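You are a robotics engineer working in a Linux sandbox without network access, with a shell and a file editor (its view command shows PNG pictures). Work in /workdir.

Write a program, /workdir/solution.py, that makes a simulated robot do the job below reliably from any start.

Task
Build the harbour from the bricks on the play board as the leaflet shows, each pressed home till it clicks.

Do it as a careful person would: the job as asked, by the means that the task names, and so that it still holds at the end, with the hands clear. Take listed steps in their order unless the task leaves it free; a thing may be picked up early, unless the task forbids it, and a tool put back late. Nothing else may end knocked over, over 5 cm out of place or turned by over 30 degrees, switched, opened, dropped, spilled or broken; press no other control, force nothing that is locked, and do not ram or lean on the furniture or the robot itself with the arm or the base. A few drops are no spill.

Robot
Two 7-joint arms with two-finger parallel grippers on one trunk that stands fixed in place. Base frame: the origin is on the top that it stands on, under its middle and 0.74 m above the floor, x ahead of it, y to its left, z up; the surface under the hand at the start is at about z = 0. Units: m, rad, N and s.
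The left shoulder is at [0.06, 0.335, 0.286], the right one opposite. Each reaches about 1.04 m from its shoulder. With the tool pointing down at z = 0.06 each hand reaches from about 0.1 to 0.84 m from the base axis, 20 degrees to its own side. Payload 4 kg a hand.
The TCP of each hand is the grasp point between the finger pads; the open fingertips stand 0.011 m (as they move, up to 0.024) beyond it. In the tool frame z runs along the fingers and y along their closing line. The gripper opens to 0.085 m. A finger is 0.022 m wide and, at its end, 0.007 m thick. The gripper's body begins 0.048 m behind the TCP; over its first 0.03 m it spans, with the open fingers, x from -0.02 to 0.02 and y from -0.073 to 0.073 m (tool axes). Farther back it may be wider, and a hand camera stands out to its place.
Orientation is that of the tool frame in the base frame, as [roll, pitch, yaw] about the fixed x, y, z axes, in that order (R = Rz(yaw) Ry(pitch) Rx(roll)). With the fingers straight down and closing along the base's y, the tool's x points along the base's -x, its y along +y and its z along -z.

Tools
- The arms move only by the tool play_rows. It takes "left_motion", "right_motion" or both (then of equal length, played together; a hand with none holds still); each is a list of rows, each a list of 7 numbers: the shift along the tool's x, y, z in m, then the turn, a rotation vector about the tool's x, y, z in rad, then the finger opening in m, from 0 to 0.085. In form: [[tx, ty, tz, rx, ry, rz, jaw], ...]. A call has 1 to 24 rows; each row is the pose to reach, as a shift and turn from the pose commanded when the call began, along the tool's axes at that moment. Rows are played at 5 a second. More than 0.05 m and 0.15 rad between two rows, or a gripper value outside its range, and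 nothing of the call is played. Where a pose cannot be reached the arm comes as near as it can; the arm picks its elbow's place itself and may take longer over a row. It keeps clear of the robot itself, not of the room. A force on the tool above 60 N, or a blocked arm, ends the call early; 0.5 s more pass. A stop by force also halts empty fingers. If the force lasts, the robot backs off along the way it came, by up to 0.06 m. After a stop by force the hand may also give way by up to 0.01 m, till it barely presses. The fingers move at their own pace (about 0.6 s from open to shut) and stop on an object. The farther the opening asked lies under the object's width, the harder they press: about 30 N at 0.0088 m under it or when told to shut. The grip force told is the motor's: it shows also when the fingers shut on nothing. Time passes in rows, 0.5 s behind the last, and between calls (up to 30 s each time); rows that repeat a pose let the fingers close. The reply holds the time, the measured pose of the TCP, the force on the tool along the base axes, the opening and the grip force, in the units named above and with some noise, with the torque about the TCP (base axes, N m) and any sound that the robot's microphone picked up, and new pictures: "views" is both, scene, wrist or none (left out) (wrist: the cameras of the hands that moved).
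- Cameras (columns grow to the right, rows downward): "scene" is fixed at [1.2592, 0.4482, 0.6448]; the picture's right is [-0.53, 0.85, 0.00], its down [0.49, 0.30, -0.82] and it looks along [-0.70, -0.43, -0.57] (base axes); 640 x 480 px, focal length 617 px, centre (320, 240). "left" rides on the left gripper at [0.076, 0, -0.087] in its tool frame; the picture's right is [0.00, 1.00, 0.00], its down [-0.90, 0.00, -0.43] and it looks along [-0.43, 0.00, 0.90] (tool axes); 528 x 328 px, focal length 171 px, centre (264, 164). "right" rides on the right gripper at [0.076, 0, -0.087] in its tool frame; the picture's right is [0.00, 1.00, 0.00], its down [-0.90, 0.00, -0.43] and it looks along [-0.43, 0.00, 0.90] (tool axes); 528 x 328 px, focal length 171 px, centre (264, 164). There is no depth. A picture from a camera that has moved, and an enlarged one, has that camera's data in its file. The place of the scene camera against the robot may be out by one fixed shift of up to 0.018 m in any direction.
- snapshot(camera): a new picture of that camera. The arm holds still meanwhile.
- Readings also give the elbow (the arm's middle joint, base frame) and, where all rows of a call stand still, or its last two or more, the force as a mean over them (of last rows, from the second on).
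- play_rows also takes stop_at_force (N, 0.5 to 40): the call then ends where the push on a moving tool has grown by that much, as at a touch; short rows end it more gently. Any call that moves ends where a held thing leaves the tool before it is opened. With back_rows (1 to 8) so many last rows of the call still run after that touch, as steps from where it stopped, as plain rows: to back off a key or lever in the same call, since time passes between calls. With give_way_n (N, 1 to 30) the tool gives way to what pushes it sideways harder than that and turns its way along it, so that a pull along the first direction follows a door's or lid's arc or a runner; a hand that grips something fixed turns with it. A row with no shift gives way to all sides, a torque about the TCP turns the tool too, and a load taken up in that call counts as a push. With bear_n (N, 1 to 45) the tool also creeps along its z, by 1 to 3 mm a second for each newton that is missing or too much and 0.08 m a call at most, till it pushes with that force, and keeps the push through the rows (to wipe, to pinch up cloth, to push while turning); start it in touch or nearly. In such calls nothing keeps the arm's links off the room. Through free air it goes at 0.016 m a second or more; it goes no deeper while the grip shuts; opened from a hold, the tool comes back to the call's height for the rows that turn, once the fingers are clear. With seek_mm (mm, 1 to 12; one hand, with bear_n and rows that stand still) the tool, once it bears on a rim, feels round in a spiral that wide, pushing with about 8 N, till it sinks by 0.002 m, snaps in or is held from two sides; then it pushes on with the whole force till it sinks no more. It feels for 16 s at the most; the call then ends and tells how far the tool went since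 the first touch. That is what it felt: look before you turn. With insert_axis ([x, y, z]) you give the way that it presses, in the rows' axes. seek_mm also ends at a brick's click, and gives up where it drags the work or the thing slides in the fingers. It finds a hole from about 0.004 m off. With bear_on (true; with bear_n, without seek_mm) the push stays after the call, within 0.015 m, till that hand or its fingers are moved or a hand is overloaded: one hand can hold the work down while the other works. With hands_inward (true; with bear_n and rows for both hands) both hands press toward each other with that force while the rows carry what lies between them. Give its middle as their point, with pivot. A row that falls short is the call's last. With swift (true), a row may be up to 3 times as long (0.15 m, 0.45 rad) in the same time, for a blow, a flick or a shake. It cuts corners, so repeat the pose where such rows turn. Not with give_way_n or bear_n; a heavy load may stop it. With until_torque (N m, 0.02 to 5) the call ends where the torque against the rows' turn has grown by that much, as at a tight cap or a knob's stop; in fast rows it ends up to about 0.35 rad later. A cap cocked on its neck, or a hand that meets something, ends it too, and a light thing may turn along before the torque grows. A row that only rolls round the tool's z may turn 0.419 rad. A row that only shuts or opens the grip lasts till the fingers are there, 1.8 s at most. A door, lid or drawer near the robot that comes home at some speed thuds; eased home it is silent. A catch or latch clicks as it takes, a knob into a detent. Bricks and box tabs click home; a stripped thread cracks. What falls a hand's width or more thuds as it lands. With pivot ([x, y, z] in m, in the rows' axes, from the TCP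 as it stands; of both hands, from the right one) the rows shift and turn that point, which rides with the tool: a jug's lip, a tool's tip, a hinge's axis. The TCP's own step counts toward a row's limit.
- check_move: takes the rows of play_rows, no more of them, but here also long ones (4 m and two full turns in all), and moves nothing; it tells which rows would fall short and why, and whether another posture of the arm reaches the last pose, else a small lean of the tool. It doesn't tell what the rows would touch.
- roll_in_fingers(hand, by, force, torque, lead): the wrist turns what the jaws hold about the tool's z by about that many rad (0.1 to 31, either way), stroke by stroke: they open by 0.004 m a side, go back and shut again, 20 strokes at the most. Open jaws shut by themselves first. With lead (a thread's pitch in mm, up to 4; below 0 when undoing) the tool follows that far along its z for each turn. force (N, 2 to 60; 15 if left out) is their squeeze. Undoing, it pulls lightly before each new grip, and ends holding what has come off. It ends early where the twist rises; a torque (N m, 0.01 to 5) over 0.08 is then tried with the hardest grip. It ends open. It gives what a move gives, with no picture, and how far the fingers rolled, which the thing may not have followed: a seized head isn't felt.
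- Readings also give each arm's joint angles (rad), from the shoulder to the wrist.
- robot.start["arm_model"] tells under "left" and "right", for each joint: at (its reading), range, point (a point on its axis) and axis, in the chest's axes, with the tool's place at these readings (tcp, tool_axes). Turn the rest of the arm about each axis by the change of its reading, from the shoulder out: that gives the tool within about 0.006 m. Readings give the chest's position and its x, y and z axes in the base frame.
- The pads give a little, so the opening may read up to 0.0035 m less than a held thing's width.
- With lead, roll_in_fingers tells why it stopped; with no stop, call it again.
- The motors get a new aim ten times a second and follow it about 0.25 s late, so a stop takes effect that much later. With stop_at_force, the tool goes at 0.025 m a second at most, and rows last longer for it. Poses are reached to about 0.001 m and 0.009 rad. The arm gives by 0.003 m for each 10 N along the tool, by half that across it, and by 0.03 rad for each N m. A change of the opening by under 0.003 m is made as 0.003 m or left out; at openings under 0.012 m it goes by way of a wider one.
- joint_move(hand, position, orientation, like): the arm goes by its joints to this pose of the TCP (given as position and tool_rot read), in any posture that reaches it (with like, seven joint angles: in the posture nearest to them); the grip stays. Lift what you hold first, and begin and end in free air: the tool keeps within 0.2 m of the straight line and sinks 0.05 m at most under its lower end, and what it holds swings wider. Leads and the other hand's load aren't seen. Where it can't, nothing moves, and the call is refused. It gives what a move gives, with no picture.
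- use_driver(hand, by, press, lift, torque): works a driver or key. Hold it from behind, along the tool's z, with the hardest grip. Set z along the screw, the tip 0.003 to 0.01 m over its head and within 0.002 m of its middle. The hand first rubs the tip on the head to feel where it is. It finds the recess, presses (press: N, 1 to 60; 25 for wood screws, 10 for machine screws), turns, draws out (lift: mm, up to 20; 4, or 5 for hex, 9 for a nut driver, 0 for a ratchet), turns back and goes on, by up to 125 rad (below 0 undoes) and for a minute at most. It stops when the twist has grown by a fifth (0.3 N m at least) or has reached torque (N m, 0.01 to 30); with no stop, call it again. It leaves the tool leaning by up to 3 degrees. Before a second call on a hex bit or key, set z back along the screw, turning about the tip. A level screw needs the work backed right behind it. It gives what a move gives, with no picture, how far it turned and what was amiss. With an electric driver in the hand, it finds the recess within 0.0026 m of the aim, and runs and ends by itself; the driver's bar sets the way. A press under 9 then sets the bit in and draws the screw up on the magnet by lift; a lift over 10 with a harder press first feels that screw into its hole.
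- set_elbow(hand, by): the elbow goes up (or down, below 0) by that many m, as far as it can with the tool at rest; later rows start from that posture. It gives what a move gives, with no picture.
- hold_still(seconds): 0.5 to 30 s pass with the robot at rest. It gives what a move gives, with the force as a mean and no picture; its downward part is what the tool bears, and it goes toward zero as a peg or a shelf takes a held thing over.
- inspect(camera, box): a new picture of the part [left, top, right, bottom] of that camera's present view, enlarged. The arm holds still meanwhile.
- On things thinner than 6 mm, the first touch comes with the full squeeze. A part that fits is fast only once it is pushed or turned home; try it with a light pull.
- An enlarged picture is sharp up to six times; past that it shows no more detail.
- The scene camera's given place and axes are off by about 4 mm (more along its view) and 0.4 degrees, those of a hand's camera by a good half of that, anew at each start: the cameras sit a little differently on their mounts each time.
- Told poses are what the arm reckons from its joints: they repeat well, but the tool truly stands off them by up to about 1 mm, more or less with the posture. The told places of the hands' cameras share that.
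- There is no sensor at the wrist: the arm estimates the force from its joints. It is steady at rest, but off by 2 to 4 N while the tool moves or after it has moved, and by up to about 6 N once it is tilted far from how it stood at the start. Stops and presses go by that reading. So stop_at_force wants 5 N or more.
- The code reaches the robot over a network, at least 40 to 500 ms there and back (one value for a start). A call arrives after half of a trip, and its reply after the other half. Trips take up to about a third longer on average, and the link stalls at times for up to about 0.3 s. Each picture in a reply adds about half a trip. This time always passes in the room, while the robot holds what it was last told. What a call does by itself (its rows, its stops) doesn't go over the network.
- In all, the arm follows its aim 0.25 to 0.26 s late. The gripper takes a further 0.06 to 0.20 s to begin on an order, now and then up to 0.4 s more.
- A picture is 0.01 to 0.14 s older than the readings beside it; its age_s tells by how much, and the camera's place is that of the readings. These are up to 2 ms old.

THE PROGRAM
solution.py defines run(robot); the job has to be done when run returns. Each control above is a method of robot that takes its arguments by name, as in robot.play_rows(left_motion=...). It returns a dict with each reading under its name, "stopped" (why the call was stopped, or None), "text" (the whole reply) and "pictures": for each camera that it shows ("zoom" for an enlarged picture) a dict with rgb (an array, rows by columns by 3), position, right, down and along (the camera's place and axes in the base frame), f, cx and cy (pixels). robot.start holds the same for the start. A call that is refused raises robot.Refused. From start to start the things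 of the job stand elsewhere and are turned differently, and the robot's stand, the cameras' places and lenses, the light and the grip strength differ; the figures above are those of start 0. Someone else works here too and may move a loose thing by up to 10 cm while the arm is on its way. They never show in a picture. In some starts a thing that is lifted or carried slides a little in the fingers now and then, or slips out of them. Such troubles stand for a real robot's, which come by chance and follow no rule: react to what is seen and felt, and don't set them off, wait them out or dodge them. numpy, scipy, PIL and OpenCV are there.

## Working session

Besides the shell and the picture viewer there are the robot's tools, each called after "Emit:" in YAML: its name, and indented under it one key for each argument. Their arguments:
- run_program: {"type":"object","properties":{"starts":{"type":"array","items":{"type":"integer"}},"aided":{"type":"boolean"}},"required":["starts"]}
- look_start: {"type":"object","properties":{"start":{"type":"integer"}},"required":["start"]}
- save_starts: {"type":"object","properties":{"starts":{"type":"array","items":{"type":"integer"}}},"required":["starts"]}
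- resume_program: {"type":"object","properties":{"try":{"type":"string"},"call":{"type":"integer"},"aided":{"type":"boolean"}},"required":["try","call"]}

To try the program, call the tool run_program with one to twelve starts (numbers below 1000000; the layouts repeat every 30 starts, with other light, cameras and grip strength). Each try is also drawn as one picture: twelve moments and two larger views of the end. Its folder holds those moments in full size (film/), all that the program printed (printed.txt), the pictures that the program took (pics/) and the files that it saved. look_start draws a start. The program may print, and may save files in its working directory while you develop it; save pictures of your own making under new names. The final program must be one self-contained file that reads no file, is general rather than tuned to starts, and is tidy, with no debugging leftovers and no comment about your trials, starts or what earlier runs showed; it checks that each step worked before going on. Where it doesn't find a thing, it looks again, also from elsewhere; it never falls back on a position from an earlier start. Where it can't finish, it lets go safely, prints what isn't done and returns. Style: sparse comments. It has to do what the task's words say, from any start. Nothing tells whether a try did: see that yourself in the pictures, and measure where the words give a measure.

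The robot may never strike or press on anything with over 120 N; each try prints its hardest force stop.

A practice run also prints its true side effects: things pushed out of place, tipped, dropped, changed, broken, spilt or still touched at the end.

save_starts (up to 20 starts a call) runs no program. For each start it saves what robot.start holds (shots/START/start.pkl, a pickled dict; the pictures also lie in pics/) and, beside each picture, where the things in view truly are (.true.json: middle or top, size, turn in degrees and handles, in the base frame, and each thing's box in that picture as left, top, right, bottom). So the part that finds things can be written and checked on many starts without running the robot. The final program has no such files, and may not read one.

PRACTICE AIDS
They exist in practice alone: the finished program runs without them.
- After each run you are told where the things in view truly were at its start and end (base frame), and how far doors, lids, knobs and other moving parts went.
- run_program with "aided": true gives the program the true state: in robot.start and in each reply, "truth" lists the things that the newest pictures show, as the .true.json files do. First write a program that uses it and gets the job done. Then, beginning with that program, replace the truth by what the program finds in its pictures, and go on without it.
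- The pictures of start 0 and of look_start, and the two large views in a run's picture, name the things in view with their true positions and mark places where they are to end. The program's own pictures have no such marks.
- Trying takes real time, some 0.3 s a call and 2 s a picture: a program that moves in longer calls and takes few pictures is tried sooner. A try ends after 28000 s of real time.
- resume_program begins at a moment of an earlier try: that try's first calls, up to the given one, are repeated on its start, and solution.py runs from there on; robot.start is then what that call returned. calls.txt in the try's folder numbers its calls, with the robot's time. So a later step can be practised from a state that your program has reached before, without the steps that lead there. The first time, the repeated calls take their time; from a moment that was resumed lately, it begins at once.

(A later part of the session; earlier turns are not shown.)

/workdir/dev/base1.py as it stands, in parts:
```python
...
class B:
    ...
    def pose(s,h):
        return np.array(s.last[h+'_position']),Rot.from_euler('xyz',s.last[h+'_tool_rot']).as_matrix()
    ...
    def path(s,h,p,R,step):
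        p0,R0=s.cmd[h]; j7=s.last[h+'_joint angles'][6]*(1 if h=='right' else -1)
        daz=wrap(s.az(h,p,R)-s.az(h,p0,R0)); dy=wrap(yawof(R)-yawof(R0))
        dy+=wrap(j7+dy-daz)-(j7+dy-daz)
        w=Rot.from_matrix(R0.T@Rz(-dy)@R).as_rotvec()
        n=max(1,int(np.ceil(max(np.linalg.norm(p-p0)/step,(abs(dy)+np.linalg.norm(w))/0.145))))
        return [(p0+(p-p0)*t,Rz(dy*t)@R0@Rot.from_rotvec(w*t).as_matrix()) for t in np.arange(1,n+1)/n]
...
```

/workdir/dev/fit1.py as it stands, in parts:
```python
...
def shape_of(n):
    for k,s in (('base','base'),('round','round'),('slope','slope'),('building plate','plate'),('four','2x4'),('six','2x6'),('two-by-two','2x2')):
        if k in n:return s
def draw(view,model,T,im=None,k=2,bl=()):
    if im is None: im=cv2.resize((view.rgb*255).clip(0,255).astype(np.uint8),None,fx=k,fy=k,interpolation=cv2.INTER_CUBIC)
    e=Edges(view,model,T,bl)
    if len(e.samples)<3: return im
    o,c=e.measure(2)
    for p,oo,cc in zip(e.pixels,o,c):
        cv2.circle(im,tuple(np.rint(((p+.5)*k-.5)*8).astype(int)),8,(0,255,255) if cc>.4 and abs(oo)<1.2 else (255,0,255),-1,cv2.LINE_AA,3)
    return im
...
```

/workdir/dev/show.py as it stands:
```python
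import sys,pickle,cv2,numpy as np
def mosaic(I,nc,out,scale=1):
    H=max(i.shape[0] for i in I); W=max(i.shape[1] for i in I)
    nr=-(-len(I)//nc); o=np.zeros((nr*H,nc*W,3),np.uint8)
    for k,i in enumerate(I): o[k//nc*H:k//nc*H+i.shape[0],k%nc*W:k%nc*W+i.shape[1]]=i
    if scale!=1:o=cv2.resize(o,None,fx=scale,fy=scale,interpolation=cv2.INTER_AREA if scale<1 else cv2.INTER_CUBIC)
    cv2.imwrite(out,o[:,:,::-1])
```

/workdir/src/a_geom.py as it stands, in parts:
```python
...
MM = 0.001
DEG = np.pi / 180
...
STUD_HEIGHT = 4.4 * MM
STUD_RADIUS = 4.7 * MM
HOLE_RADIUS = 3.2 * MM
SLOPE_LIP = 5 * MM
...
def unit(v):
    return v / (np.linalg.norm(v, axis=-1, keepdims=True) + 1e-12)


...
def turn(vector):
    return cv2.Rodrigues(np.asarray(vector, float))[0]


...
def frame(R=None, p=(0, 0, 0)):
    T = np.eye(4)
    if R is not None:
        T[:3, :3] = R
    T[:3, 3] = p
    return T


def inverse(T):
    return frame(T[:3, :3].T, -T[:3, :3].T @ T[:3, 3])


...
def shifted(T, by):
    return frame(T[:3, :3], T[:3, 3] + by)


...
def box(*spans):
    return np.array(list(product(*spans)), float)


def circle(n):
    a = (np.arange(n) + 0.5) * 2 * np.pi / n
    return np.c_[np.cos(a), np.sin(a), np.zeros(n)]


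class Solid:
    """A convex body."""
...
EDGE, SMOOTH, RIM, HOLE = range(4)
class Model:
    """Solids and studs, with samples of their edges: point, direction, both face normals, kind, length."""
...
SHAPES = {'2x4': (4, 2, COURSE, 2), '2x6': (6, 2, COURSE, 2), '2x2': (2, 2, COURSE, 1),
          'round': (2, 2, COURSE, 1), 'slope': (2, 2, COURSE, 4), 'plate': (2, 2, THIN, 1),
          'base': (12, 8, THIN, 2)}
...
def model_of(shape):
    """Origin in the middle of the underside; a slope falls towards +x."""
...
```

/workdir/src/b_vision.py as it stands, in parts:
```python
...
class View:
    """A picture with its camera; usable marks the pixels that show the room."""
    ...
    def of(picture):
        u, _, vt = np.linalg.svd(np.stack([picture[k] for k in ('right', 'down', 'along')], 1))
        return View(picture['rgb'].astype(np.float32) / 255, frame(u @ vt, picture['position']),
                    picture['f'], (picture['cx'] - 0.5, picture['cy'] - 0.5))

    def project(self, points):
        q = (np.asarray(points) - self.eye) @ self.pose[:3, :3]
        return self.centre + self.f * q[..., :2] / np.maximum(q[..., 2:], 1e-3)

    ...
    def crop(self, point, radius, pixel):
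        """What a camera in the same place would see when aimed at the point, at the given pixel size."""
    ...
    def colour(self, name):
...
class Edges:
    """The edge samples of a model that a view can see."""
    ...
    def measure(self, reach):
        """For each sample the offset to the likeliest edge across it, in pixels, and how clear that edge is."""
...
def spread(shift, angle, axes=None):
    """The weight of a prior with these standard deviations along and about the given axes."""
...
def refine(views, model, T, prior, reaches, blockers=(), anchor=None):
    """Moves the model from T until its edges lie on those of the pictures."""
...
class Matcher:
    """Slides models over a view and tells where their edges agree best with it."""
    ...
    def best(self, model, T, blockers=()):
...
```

View /workdir/v/l.png

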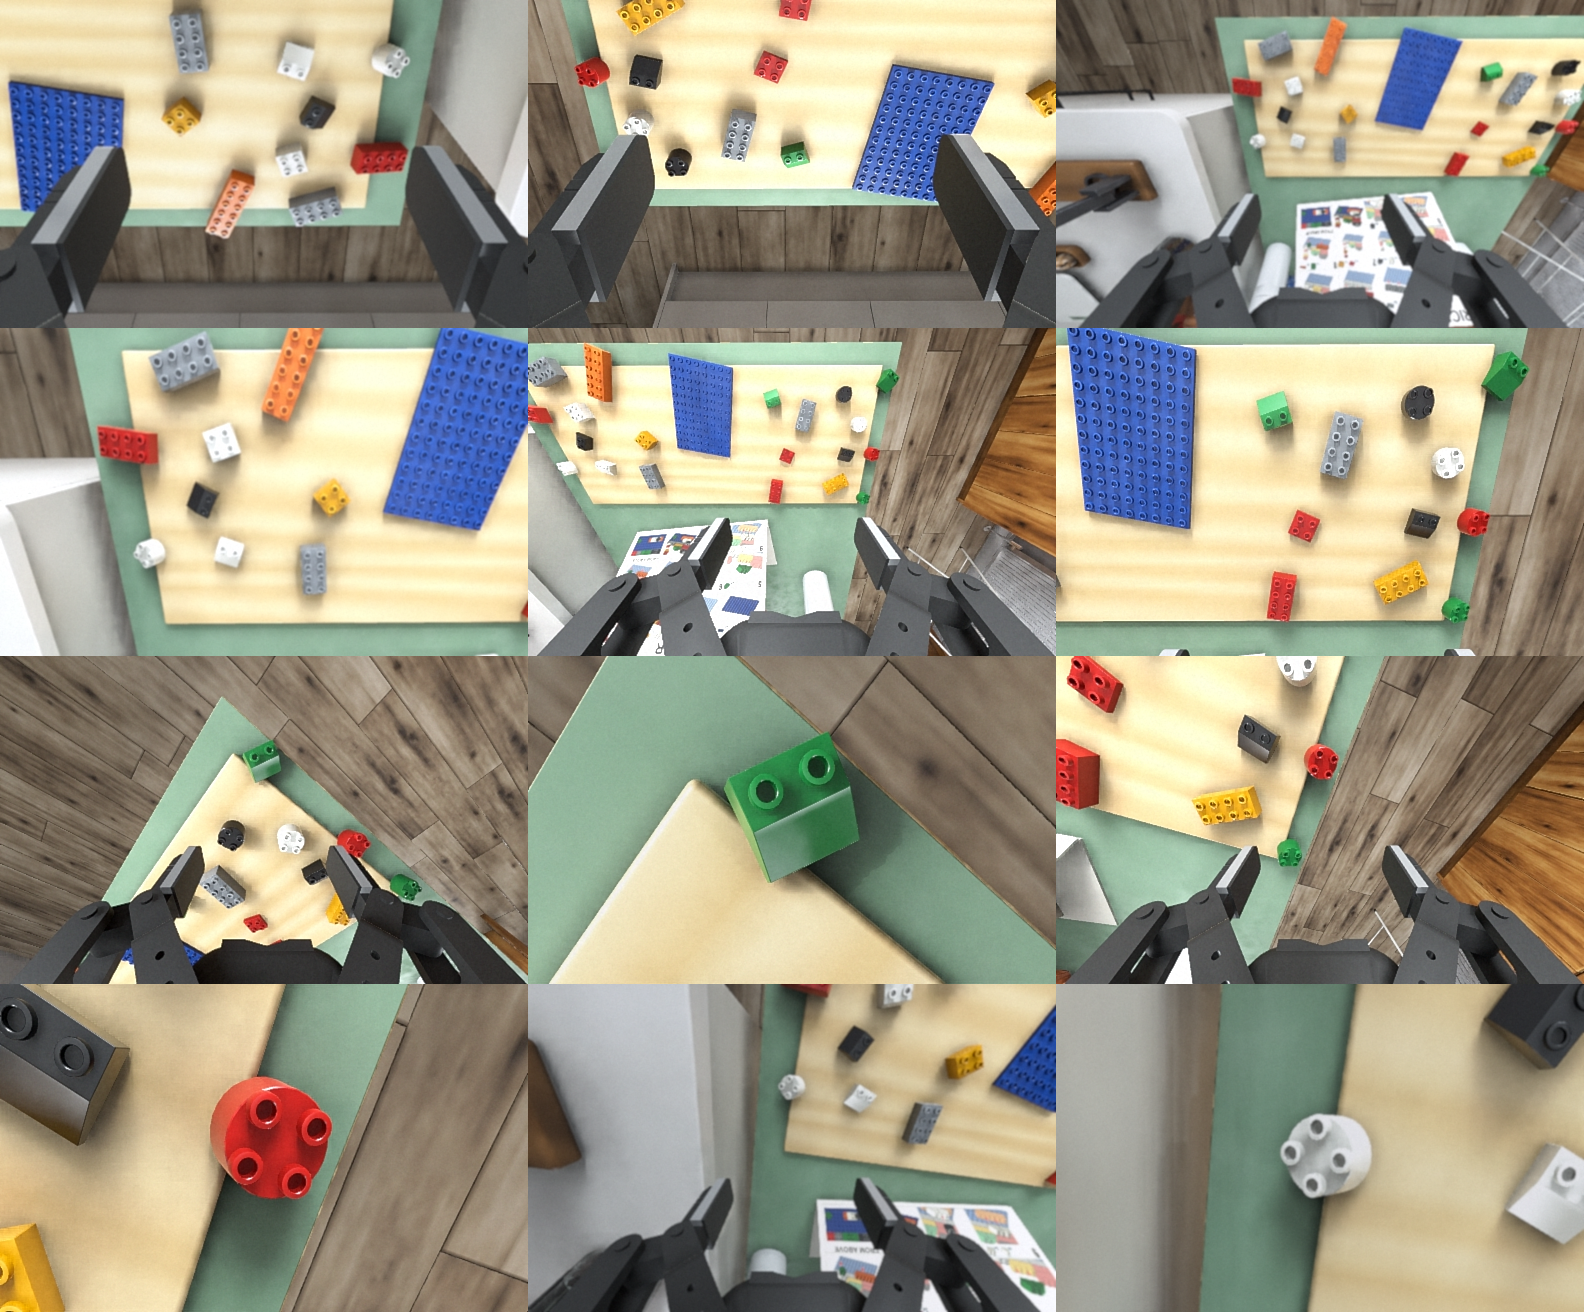

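```bash
cd /workdir && cat > dev/dims.py <<'E'
import sys,glob,time; sys.path.insert(0,'dev')
from fit1 import *
import fit1
G=fit1.__dict__
data=[]
for f in sorted(glob.glob('runs/00[78]_*/data.pkl')):
    D=pickle.load(open(f,'rb'))
    for p in D['pics']:
        if p['tag']!='close':continue
        v=View.of(p['pic']); 
        t=min(D['truth'][1:],key=lambda t:np.linalg.norm(v.project(np.array(t['centre']))-v.size/2))
        sh=shape_of(t['name']); m=model_of(sh); c=np.array(t['centre'])
        cr=v.crop(c,m.radius+.02,.8*MM); M=Matcher(cr,cr.colour(t['name'].split()[0]),10)
        H=[]
        for tl in [np.zeros(3)]+list(circle(6)*20*DEG):
            for y in np.arange(0,SHAPES[sh][3]*90,15):
                R=turn(tl)@turn(y*DEG*Z); H.append(M.best(m,frame(R,c-R@m.centre)))
        H.sort(key=lambda h:-h[0])
        F=[refine([cr],m,h[1],spread([.01,.01,.005],.3),(4,3,3,2,2,1.5)) for h in H[:4]]
        b=max(F,key=lambda f:f.evidence)
        cr=v.crop(c,m.radius+.008,.25*MM)
        b=refine([cr],m,b.pose,spread([.01,.01,.01],.3),(4,3,3,2,2,1.5,1.5,1.5,1.5))
        if b.support>.55: data.append((cr,sh,b.pose,t))
        else: print('bad',f,t['name'],b.support)
print(len(data))
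def score(**k):
    old={n:G[n] for n in k}; G.update(k); model_of.cache_clear()
    S=[];Zs=[]
    for cr,sh,T,t in data:
        m=model_of(sh); b=refine([cr],m,T,spread([.01,.01,.01],.3),(3,2,2,1.5,1.5,1.5))
        e=Edges(cr,m,b.pose); o,c=e.measure(2); kind=e.samples[:,12]; ok=(c>.5)
        S.append([b.support]+[np.median(o[ok&w])*.25 if (ok&w).sum()>4 else np.nan for w in (kind==HOLE,kind==RIM,(kind<=1)&e.contour)])
        if t['tilt']==0: Zs.append((b.pose[2,3]-t['foot_top_z'][0])*1000)
    print(k,np.nanmean(S,0).round(3),np.mean(Zs).round(2),np.std(Zs).round(2))
    G.update(old)
score()
for h in (2.6,2.8,3.0): score(HOLE_RADIUS=h*MM)
G['HOLE_RADIUS']=2.8*MM
for h in (4.4,4.55,4.85): score(STUD_RADIUS=h*MM)
for h in (3.6,4.0,4.8): score(STUD_HEIGHT=h*MM)
data=[d for d in data if d[1]=='slope']; print(len(data))
for h in (3,3.5,4,5,6,7): score(SLOPE_LIP=h*MM)
E
python3 dev/dims.py
```

```text
bad runs/007_start27/data.pkl green two-by-two sloped brick 0.3718129718034189
bad runs/008_start3/data.pkl white round brick 0.5416046059249305
bad runs/008_start4/data.pkl grey two-by-four brick 0.5499618018487954
55
{} [ 0.779 -0.25  -0.013 -0.005] -2.39 2.59
{'HOLE_RADIUS': 0.0026000000000000003} [ 0.793  0.258 -0.017 -0.013] -2.16 2.82
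{'HOLE_RADIUS': 0.0028} [ 0.847  0.091 -0.028 -0.017] -2.05 2.79
{'HOLE_RADIUS': 0.003} [ 0.846 -0.091 -0.032 -0.011] -2.13 2.68
{'STUD_RADIUS': 0.0044} [ 0.831  0.094  0.183 -0.015] -1.97 2.75
{'STUD_RADIUS': 0.00455} [ 0.847  0.097  0.071 -0.016] -1.93 2.79
{'STUD_RADIUS': 0.00485} [ 0.836  0.091 -0.149 -0.015] -2.18 2.71
{'STUD_HEIGHT': 0.0036000000000000003} [ 0.84   0.101 -0.032 -0.032] -1.85 2.86
{'STUD_HEIGHT': 0.004} [ 0.846  0.098 -0.027 -0.024] -1.96 2.83
{'STUD_HEIGHT': 0.0048} [ 0.845  0.086 -0.035 -0.008] -2.13 2.75
16
{'SLOPE_LIP': 0.003} [ 0.851  0.115 -0.021 -0.009] -3.73 2.11
{'SLOPE_LIP': 0.0035} [ 0.854  0.114 -0.018 -0.008] -3.78 2.12
{'SLOPE_LIP': 0.004} [ 0.859  0.118 -0.016 -0.005] -3.86 2.11
{'SLOPE_LIP': 0.005} [ 0.87   0.119 -0.018 -0.008] -4.02 2.09
{'SLOPE_LIP': 0.006} [ 0.877  0.128 -0.014 -0.01 ] -4.16 2.05
{'SLOPE_LIP': 0.007} [ 0.874  0.126 -0.02  -0.012] -4.25 2.03
```

```bash
cd /workdir && sed -i 's/^STUD_RADIUS = .*/STUD_RADIUS = 4.65 * MM/; s/^HOLE_RADIUS = .*/HOLE_RADIUS = 2.9 * MM/; s/^SLOPE_LIP = .*/SLOPE_LIP = 6.2 * MM/' src/a_geom.py && head -c 1500 runs/004_start0/calls.txt && cat runs/004_start0/pics/012_zoom.json && python3 - <<'E'
import sys; sys.path.insert(0,'dev')
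from show import *
import glob
I=[]
for f in sorted(glob.glob('runs/00[78]_*/data.pkl'))[:4]:
    D=pickle.load(open(f,'rb'))
    I+=[p['pic']['rgb'][110:,:] for p in D['pics'] if p['tag']=='pads'][:1]
I+=[cv2.imread(f'runs/004_start0/pics/{n}.png')[:,:,::-1] for n in ('011_right','012_zoom','016_right','017_zoom')]
mosaic(I,2,'v/l.png',1.4)
E
```

```text
1 1.7 s play_rows
2 2.3 s inspect
3 2.7 s inspect
4 6.0 s play_rows
5 7.3 s play_rows
6 8.3 s play_rows
7 9.9 s play_rows
8 11.2 s play_rows
9 11.8 s inspect
10 14.6 s play_rows
11 15.0 s inspect
12 16.2 s play_rows
13 17.2 s play_rows
14 18.8 s play_rows
15 19.2 s inspect
16 36.8 s play_rows
17 37.2 s inspect
18 40.0 s play_rows
19 41.2 s play_rows
20 41.8 s inspect
21 42.3 s inspect
{"position": [0.3901, 0.0303, 0.1778], "right": [0.3913, 0.9203, 0.0006], "down": [0.8308, -0.3537, 0.4297], "along": [0.3957, -0.1676, -0.903], "f": 342.4, "cx": 266.0, "cy": 146.0, "age_s": 0.023}
```

View /workdir/v/l.png

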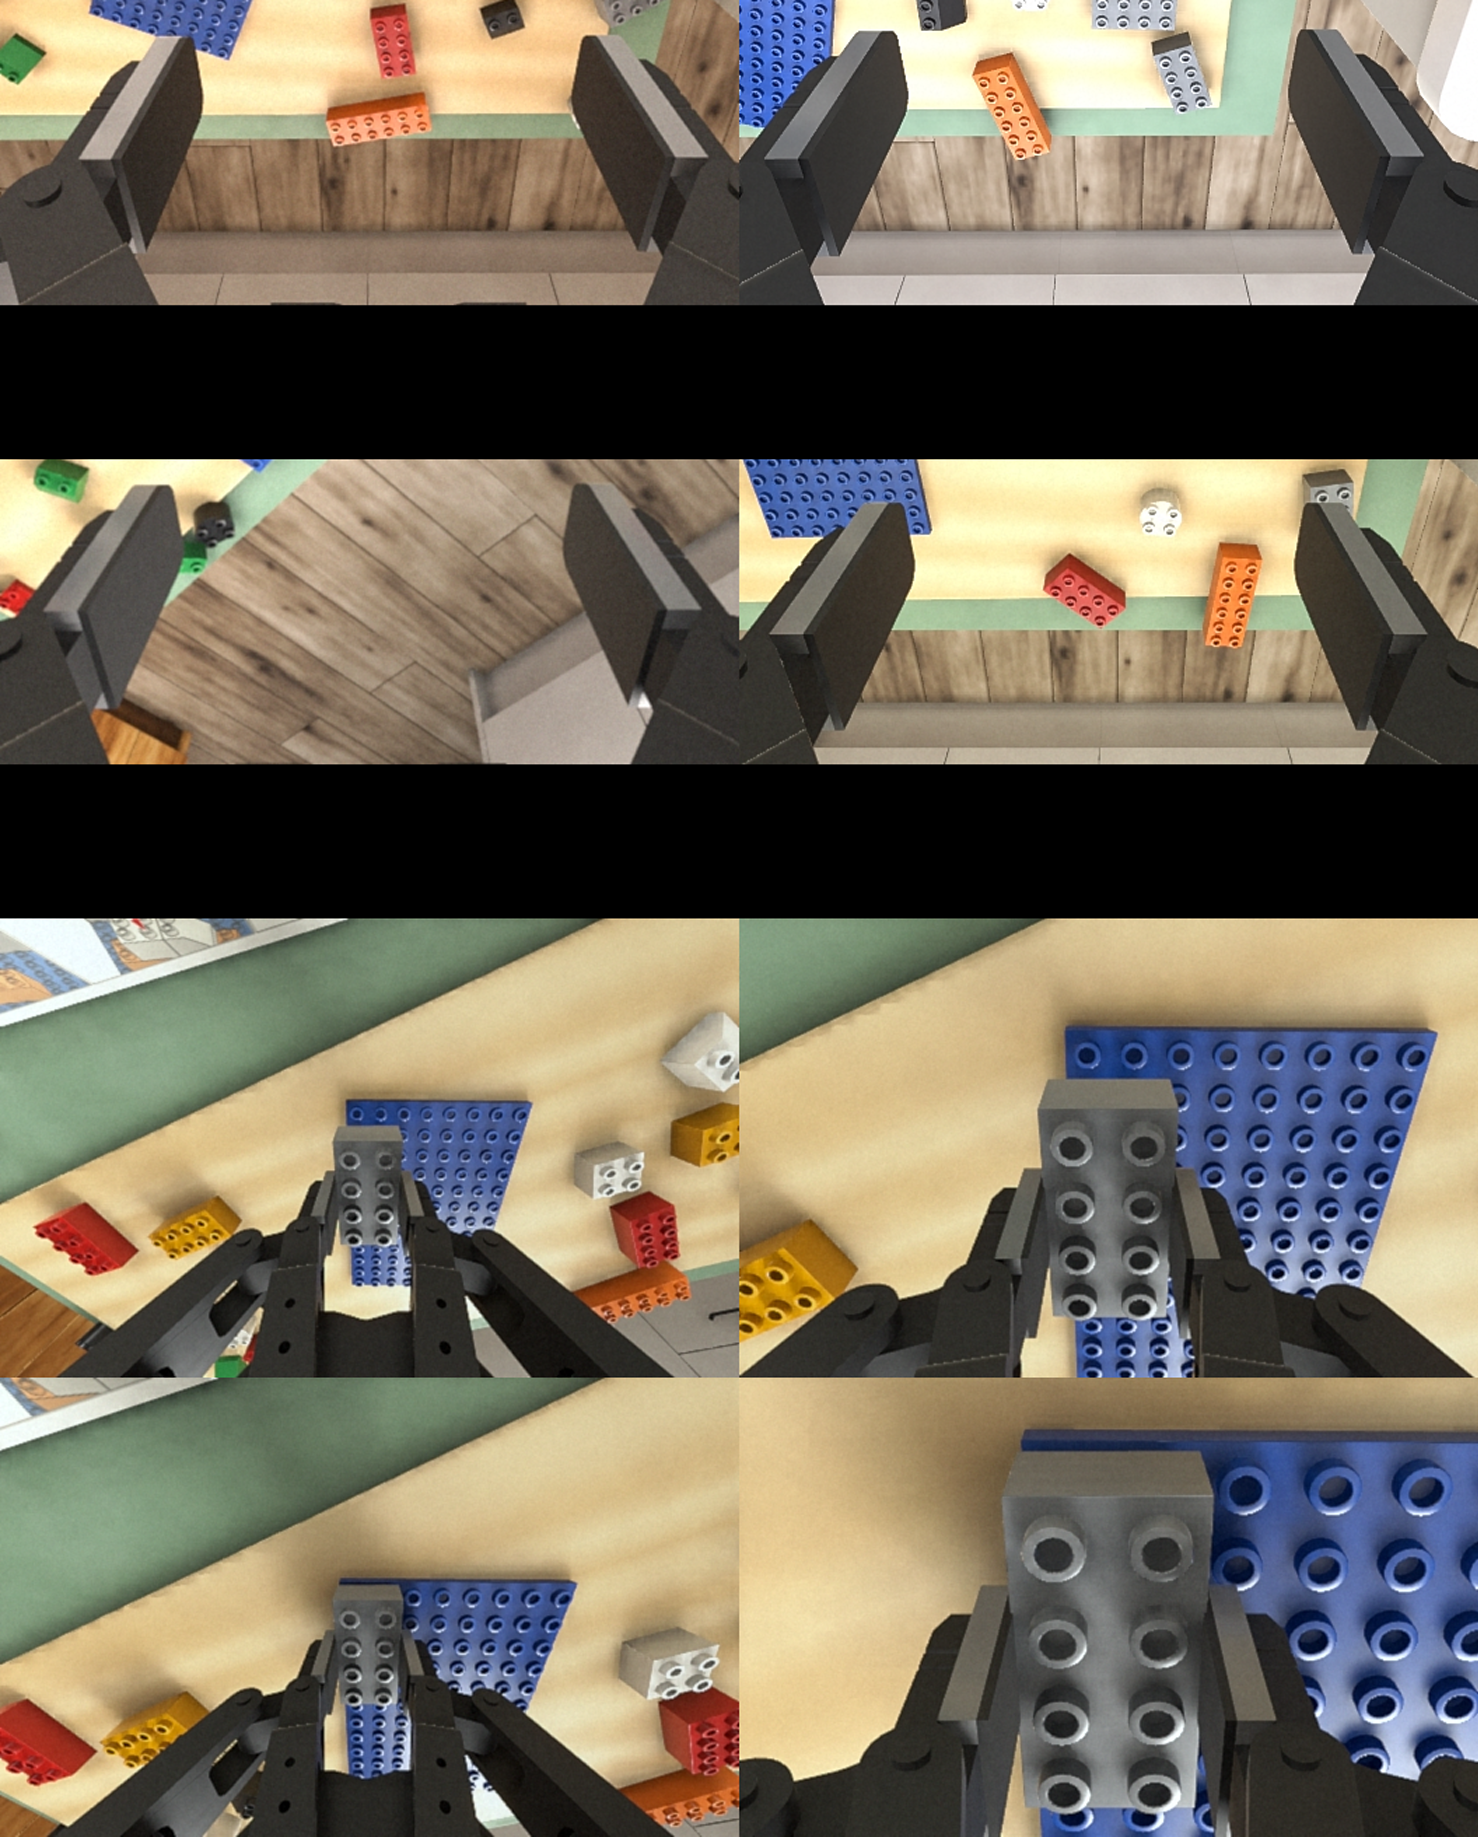

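```bash
cd /workdir && cat > dev/pads.py <<'E'
import sys,glob,time; sys.path.insert(0,'dev')
from fit1 import *
data=[]
for f in sorted(glob.glob('runs/00[78]_*/data.pkl')):
    D=pickle.load(open(f,'rb'))
    for p in D['pics']:
        if p['tag']=='pads': data.append((f,View.of(p['pic']),frame(p['pose'][1],p['pose'][0]),p['open']))
def padmodel(a=0.0433,b=0.0497,tip=0.011,L=0.0375,x=0.011,back=0.0425):
    rows=[]
    for s in (1,-1):
        c=np.array([[x,s*a,tip],[x,s*b,tip],[x,s*b,tip-L],[x,s*a,tip-L]])
        segs=[(c[0],c[1],Z),(c[1],c[2],s*Y),(c[2],c[3],-Z),(c[3],c[0],-s*Y),(np.array([-x,s*back,tip-0.004]),np.array([-x,s*back,tip-L]),-X*.01-s*Y)]
        for k,(p,q,n) in enumerate(segs):
            l=np.linalg.norm(q-p); cnt=max(6,int(l/0.0025))
            for t in np.linspace(.15,.85,cnt):
                rows.append([*(p+t*(q-p)),*unit(q-p),*X,*n,HOLE if k in (2,3) and False else EDGE,0.0025,k])
    rows=np.array(rows)
    m=Model([Solid(box((-x,x),(-b,b),(tip-L,tip)))],np.zeros((0,3)),rows)
    m.seen_from=lambda eye:(rows,np.zeros(len(rows),bool))
    return m
P=dict(a=0.0433,b=0.0497,tip=0.011,L=0.0375,x=0.011,back=0.0425)
m=padmodel(**P); I=[]; out=[]
for f,v,T,o in data:
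    M=Matcher(v,np.zeros(v.rgb.shape[:2],np.uint8),28)
    H=[M.best(m,shifted(T,v.pose[:3,2]*d)) for d in np.arange(-8,9)*MM]
    h=max(H,key=lambda h:h[0])
    b=refine([v],m,h[1],spread(.01,1e-4),(4,3,3,2,2,1.5,1.5,1.5))
    e=Edges(v,m,b.pose); of,c=e.measure(3); k=e.samples[:,14]
    d=(inverse(T)@b.pose)[:3,3]*1000; out.append(d)
    print(f[5:16],o,d.round(1),round(b.support,2),[round(float(np.median(of[k==i])),1) for i in range(5)])
    I.append(draw(v,m,b.pose)[330:])
print(np.mean(out,0),np.std(out,0))
mosaic(I[:6],1,'v/l.png')
E
python3 dev/pads.py
```

```text
007_start0/ 0.0853 [-2.1  3.9  3.5] 0.62 [-1.7, -0.8, 0.1, -0.5, -0.9]
007_start0/ 0.0853 [ 0.6 -1.3 -0.9] 0.63 [-1.0, 0.0, -0.3, 1.3, -1.5]
007_start27 0.0853 [ 2.1 -2.9 -4.5] 0.51 [-0.9, -2.8, -0.5, -1.9, 0.1]
007_start27 0.0853 [ 2.4  0.8 -7.5] 0.55 [-0.4, -0.1, -2.7, -0.0, 1.1]
007_start5/ 0.0851 [ 2.8  0.4 -3.2] 0.64 [-0.0, -0.6, -1.1, -0.6, -0.7]
007_start5/ 0.0851 [ 0.2  0.9 -4.5] 0.63 [-0.0, -0.9, -0.8, -0.5, -0.3]
008_start1/ 0.0851 [ 0.5 -1.8 -2.1] 0.61 [0.3, -0.3, 0.0, -0.1, 1.2]
008_start1/ 0.0851 [ 1.  -1.  -4.1] 0.54 [-1.9, -0.6, -1.3, -0.6, 0.9]
008_start11 0.0851 [ 3.2 -2.5 -2. ] 0.56 [-1.0, -3.1, 1.0, -0.1, 0.7]
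008_start11 0.0851 [-3.4  1.   3.3] 0.67 [0.7, 0.1, -0.6, 1.0, -1.5]
008_start12 0.0853 [ 0.   1.7 -7. ] 0.59 [0.1, -3.0, -2.0, -0.1, 1.2]
008_start12 0.0853 [-0.7 -0.1 -6.1] 0.59 [-0.0, -2.5, -2.6, -0.1, 0.7]
008_start16 0.0853 [ 2.9  2.2 -2.5] 0.54 [-0.1, -0.2, 0.2, -0.2, 1.0]
008_start16 0.0853 [-0.2 -1.2 -4.5] 0.64 [0.5, -0.1, -0.4, -0.8, -0.6]
008_start2/ 0.0851 [ 0.7  1.3 -5.4] 0.69 [-0.0, 0.1, -0.3, 1.1, -1.7]
008_start2/ 0.0851 [ 2.6  2.6 -0.5] 0.57 [-3.4, -3.5, -0.6, -0.1, 0.8]
008_start20 0.0853 [-0.8 -1.2 -6.3] 0.66 [-0.3, 0.1, -0.7, 1.2, -1.8]
008_start20 0.0853 [-0.6 -0.6 -5.8] 0.65 [-0.3, 0.2, -0.4, 0.2, 0.9]
008_start24 0.0853 [ 2.2 -0.7 -8.2] 0.48 [-0.1, -2.7, -2.1, -2.0, 0.1]
008_start24 0.0853 [-1.1  0.2 -1. ] 0.64 [0.2, -0.2, 0.0, -0.7, -0.8]
008_start26 0.0851 [-0.3  1.1 -6.8] 0.55 [0.0, -3.0, -2.7, -0.1, 1.1]
008_start26 0.0851 [ 1.7 -0.4  0.5] 0.59 [-3.1, -1.7, 0.0, -0.1, 1.0]
008_start3/ 0.0851 [-1.7  0.6 -5.6] 0.61 [-0.1, -0.8, -1.4, 0.0, -0.5]
008_start3/ 0.0851 [ 2.3  0.3 -2.6] 0.65 [-1.4, 0.0, -0.0, 1.1, -1.4]
008_start4/ 0.0853 [-5.7  1.2 -0.1] 0.57 [-0.1, -1.3, -0.1, -1.6, -0.9]
008_start4/ 0.0853 [ 0.8 -2.  -4.8] 0.54 [-0.1, -3.5, -0.7, -0.1, 1.1]
008_start6/ 0.0851 [ 1.   1.  -3.2] 0.65 [0.2, -1.1, 0.1, -0.9, -1.0]
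008_start6/ 0.0851 [-1.7  0.7 -1.6] 0.59 [-0.5, 0.2, -0.0, 0.3, 0.9]
008_start8/ 0.0853 [-3.5 -2.  -1.9] 0.51 [-2.7, -1.2, -1.3, -1.5, -0.9]
008_start8/ 0.0853 [-3.2  0.1  3.8] 0.67 [0.3, 0.1, 0.0, 0.9, -1.7]
[ 0.06845666  0.07072418 -3.05390075] [2.15480591 1.53613133 3.14796863]
```

View /workdir/v/l.png

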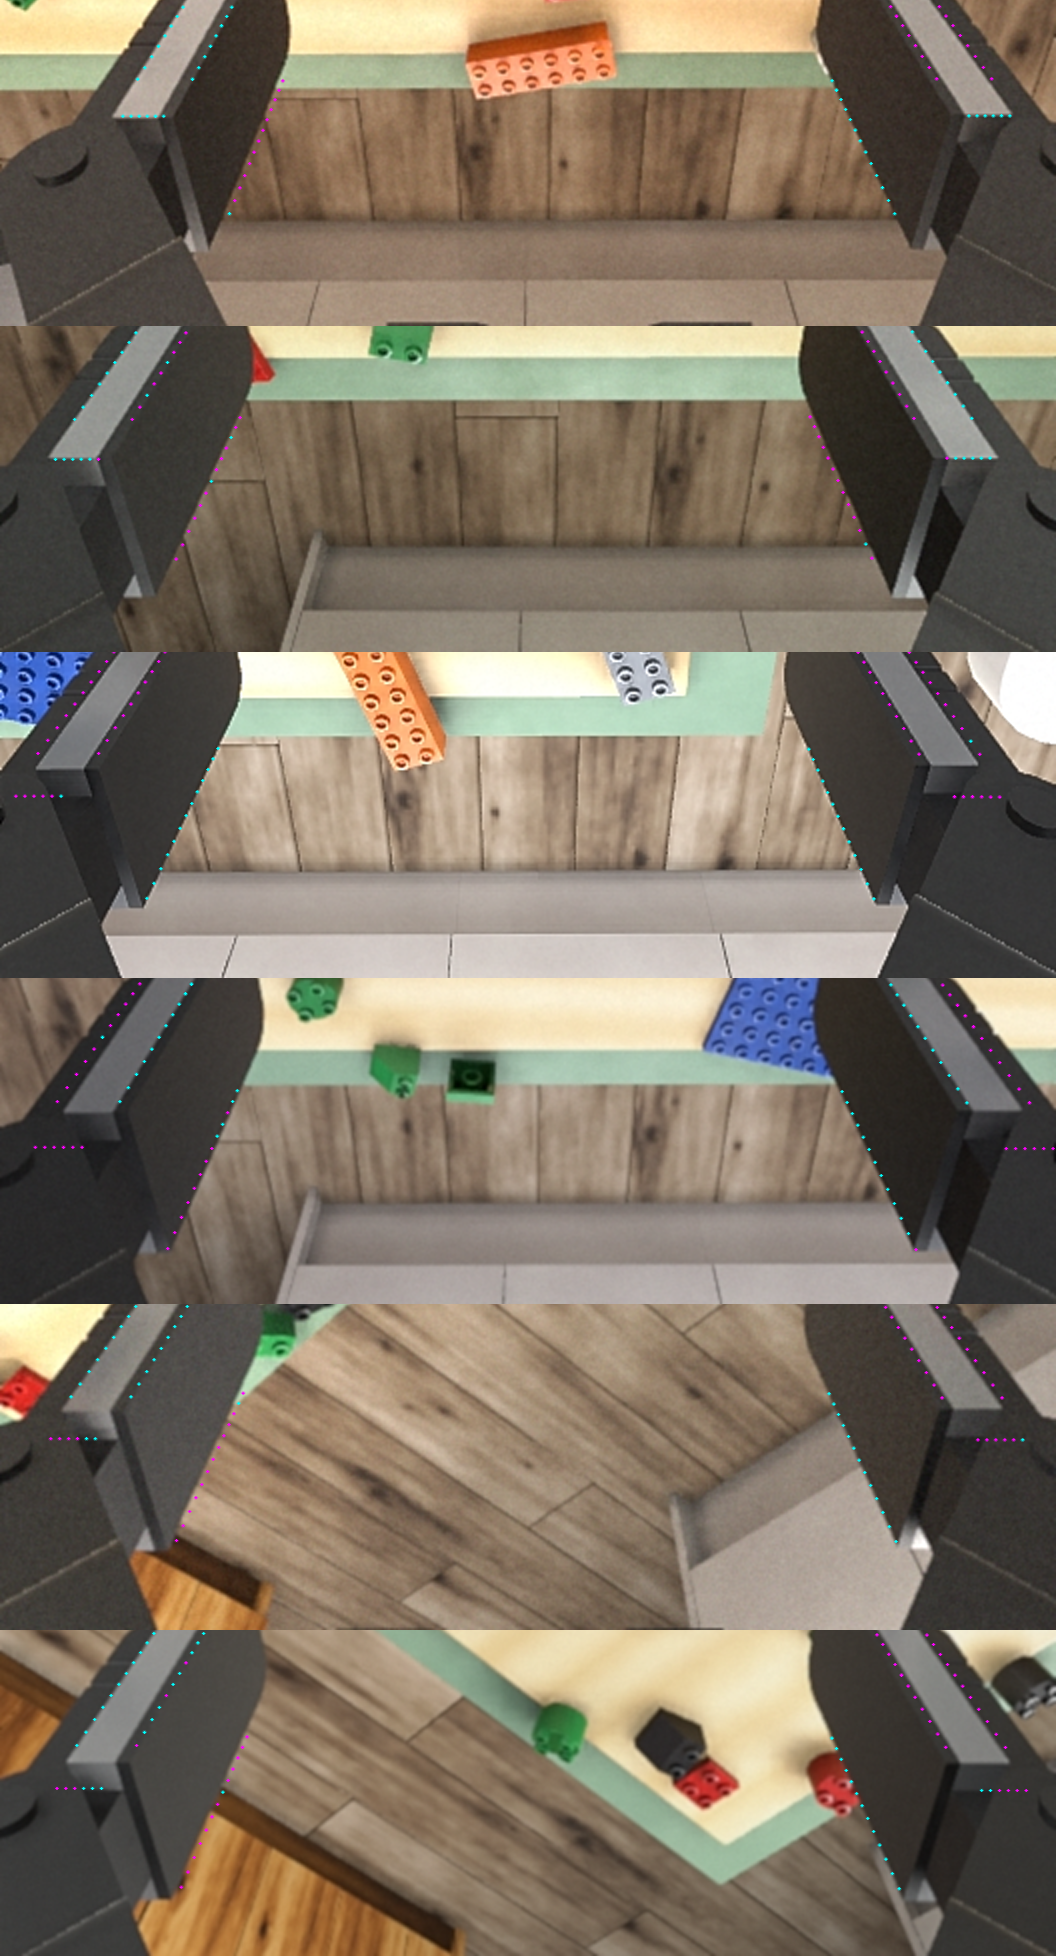

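```bash
cd /workdir && cat > dev/pads.py <<'E'
import sys,glob,time; sys.path.insert(0,'dev')
from fit1 import *
data=[]
for f in sorted(glob.glob('runs/00[78]_*/data.pkl')):
    D=pickle.load(open(f,'rb'))
    for p in D['pics']:
        if p['tag']=='pads': data.append((f,View.of(p['pic']),frame(p['pose'][1],p['pose'][0]),p['open']))
def padmodel(o,a,b,tip,L,x,back,xb):
    rows=[]; a+=o/2;b+=o/2;back+=o/2
    for s in (1,-1):
        c=np.array([[x,s*a,tip],[x,s*b,tip],[x,s*b,tip-L],[x,s*a,tip-L]])
        segs=[(c[0],c[1],Z,EDGE),(c[1],c[2],-s*Y,HOLE),(c[2],c[3],Z,HOLE),(c[3],c[0],s*Y,HOLE),(np.array([-xb,s*back,tip-0.008]),np.array([-xb,s*back,tip-L]),-s*Y,EDGE)]
        for k,(p,q,n,kind) in enumerate(segs):
            for t in np.linspace(.15,.85,8):
                rows.append([*(p+t*(q-p)),*unit(q-p),*X,*n,kind,0.0025,k])
    rows=np.array(rows)
    m=Model([Solid(box((-x,x),(-b,b),(tip-L,tip)))],np.zeros((0,3)),rows)
    m.seen_from=lambda eye:(rows,np.zeros(len(rows),bool))
    return m
P=dict(a=0.0010,b=0.0070,tip=0.011,L=0.0375,x=0.011,back=0.0,xb=0.011)
def run(P,init=None,verbose=False):
    out=[];S=[];R=[];Ts=[];I=[]
    for i,(f,v,T,o) in enumerate(data):
        m=padmodel(o,**P)
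        if init is None:
            M=Matcher(v,np.zeros(v.rgb.shape[:2],np.uint8),28)
            T0=max([M.best(m,shifted(T,v.pose[:3,2]*d)) for d in np.arange(-9,9.1,.6)*MM],key=lambda h:h[0])[1]
        else: T0=init[i]
        b=refine([v],m,T0,spread(.01,0.004),(3,2,2,1.5,1.5,1.5),anchor=T)
        e=Edges(v,m,b.pose); of,c=e.measure(3); k=e.samples[:,14]
        d=(inverse(T)@b.pose)[:3,3]*1000; out.append(d); S.append(b.support); Ts.append(b.pose)
        R.append([np.median(of[k==i]) for i in range(5)])
        if verbose: print(f[5:16],o,d.round(1),round(b.support,2),np.round(R[-1],1)); I.append(draw(v,m,b.pose)[200:500])
    print({k:round(v*1000,2) for k,v in P.items()},np.mean(S).round(3),np.mean(out,0).round(2),np.std(out,0).round(2),np.median(R,0).round(2))
    if I: mosaic(I[:6],1,'v/l.png')
    return Ts,np.mean(S)
Ts,s0=run(P)
for it in range(3):
  for k in ('a','b','L','back','xb'):
    for d in (1,-1):
        while True:
            Q=dict(P); Q[k]+=d*(0.0006 if k in('L','xb') else 0.00025)/(it+1)
            import io,contextlib
            with contextlib.redirect_stdout(io.StringIO()): T2,s=run(Q,Ts)
            if s>s0+1e-3: P,s0,Ts=Q,s,T2
            else: break
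  Ts,s0=run(P)
run(P,verbose=True)
E
python3 dev/pads.py
```

```text
{'a': 1.0, 'b': 7.0, 'tip': 11.0, 'L': 37.5, 'x': 11.0, 'back': 0.0, 'xb': 11.0} 0.638 [ 0.01 -0.   -2.9 ] [1.99 1.48 2.86] [-0.08  1.58 -0.66  0.99  0.03]
{'a': 1.75, 'b': 7.0, 'tip': 11.0, 'L': 37.5, 'x': 11.0, 'back': 0.25, 'xb': 11.0} 0.759 [-0.57 -0.05 -2.17] [1.97 1.5  2.8 ] [-0.06  0.02 -0.48 -0.04 -0.11]
{'a': 1.75, 'b': 7.0, 'tip': 11.0, 'L': 37.5, 'x': 11.0, 'back': 0.25, 'xb': 11.0} 0.759 [-0.57 -0.05 -2.17] [1.97 1.5  2.8 ] [-0.06  0.02 -0.48 -0.04 -0.11]
{'a': 1.75, 'b': 7.0, 'tip': 11.0, 'L': 37.5, 'x': 11.0, 'back': 0.25, 'xb': 11.0} 0.759 [-0.57 -0.05 -2.17] [1.97 1.5  2.8 ] [-0.06  0.02 -0.48 -0.04 -0.11]
007_start0/ 0.0853 [-2.2  3.4  3.5] 0.78 [-1.1 -0.1 -0.  -0.1 -0.1]
007_start0/ 0.0853 [ 0.7 -1.2 -0.9] 0.75 [-0.2 -0.1  0.  -0.  -0. ]
007_start27 0.0853 [ 1.3 -3.  -3.3] 0.77 [ 0.   0.1 -0.4  0.1 -0. ]
007_start27 0.0853 [ 0.9  0.9 -5.2] 0.74 [-0.1 -0.  -1.7 -0.1 -0.2]
007_start5/ 0.0851 [ 2.6 -0.1  0.7] 0.7 [-2.4  0.  -0.  -0.1 -0.3]
007_start5/ 0.0851 [-0.   0.6 -4.1] 0.76 [ 0.  -0.1 -0.2 -0.1 -0.1]
008_start1/ 0.0851 [-0.9 -1.9 -0.8] 0.81 [-0.5  0.1 -0.  -0.  -0.2]
008_start1/ 0.0851 [-0.3 -0.8  0.8] 0.76 [-3.2  0.1 -0.  -0.1 -0.2]
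008_start11 0.0851 [ 1.9 -2.5 -4.2] 0.77 [ 0.   0.  -1.  -0.1 -0.3]
008_start11 0.0851 [-3.1  0.9 -0.3] 0.73 [ 0.1  0.1 -2.5  0.1  0. ]
008_start12 0.0853 [-1.6  1.7 -4.7] 0.8 [ 0.   0.1 -1.6 -0.  -0.1]
008_start12 0.0853 [-2.2 -0.1 -3.9] 0.79 [-0.  -0.1 -1.4 -0.2 -0.3]
008_start16 0.0853 [1.4 2.2 2.8] 0.75 [-2.5  0.  -0.  -0.1 -0.1]
008_start16 0.0853 [-0.6 -1.5 -3.6] 0.74 [-0.1 -0.  -1.1  0.   0.1]
008_start2/ 0.0851 [ 1.   1.3 -5.7] 0.79 [-0.1  0.2 -1.3  0.1 -0.1]
008_start2/ 0.0851 [1.3 2.7 0.9] 0.79 [-1.8 -0.   0.  -0.2 -0.5]
008_start20 0.0853 [-0.7 -1.1 -6.7] 0.76 [ 0.   0.  -2.5 -0.  -0.1]
008_start20 0.0853 [-1.2 -1.2 -5.1] 0.79 [ 0.  -0.1 -2.4 -0.  -0. ]
008_start24 0.0853 [ 1.4 -0.7 -6.8] 0.77 [-0.1  0.2  0.   0.1 -0. ]
008_start24 0.0853 [-1.3 -0.1 -0.5] 0.76 [ 0.1  0.1 -1.1  0.1 -0. ]
008_start26 0.0851 [-1.7  1.1 -4.7] 0.8 [-0.1  0.  -0.6 -0.1 -0.3]
008_start26 0.0851 [ 0.3 -0.4  1.8] 0.79 [-2.9  0.  -0.  -0.1 -0.1]
008_start3/ 0.0851 [-1.9  0.3 -5.3] 0.75 [ 0.  -0.2 -2.9 -0.3 -0.1]
008_start3/ 0.0851 [ 2.6  0.3 -2.8] 0.81 [-0.8  0.1  0.   0.  -0.1]
008_start4/ 0.0853 [-6.   0.9  0.3] 0.71 [ 0.1 -0.  -3.  -0.1 -0.1]
008_start4/ 0.0853 [-0.7 -2.  -2.6] 0.77 [ 0.1 -0.  -0.4 -0.  -0.1]
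008_start6/ 0.0851 [ 1.   0.6 -3. ] 0.77 [ 0.1  0.1 -1.7  0.1 -0.1]
008_start6/ 0.0851 [-2.2  0.1 -0.4] 0.67 [-0.5 -0.   0.8 -0.  -0.1]
008_start8/ 0.0853 [-3.8 -1.7 -1.7] 0.63 [-1.7 -0.1 -0.3 -0.2 -0.2]
008_start8/ 0.0853 [-3.   0.1  0.3] 0.77 [ 0.1  0.1 -2.5  0.1 -0. ]
{'a': 1.75, 'b': 7.0, 'tip': 11.0, 'L': 37.5, 'x': 11.0, 'back': 0.25, 'xb': 11.0} 0.759 [-0.57 -0.05 -2.17] [1.97 1.5  2.8 ] [-0.06  0.02 -0.48 -0.04 -0.11]
```

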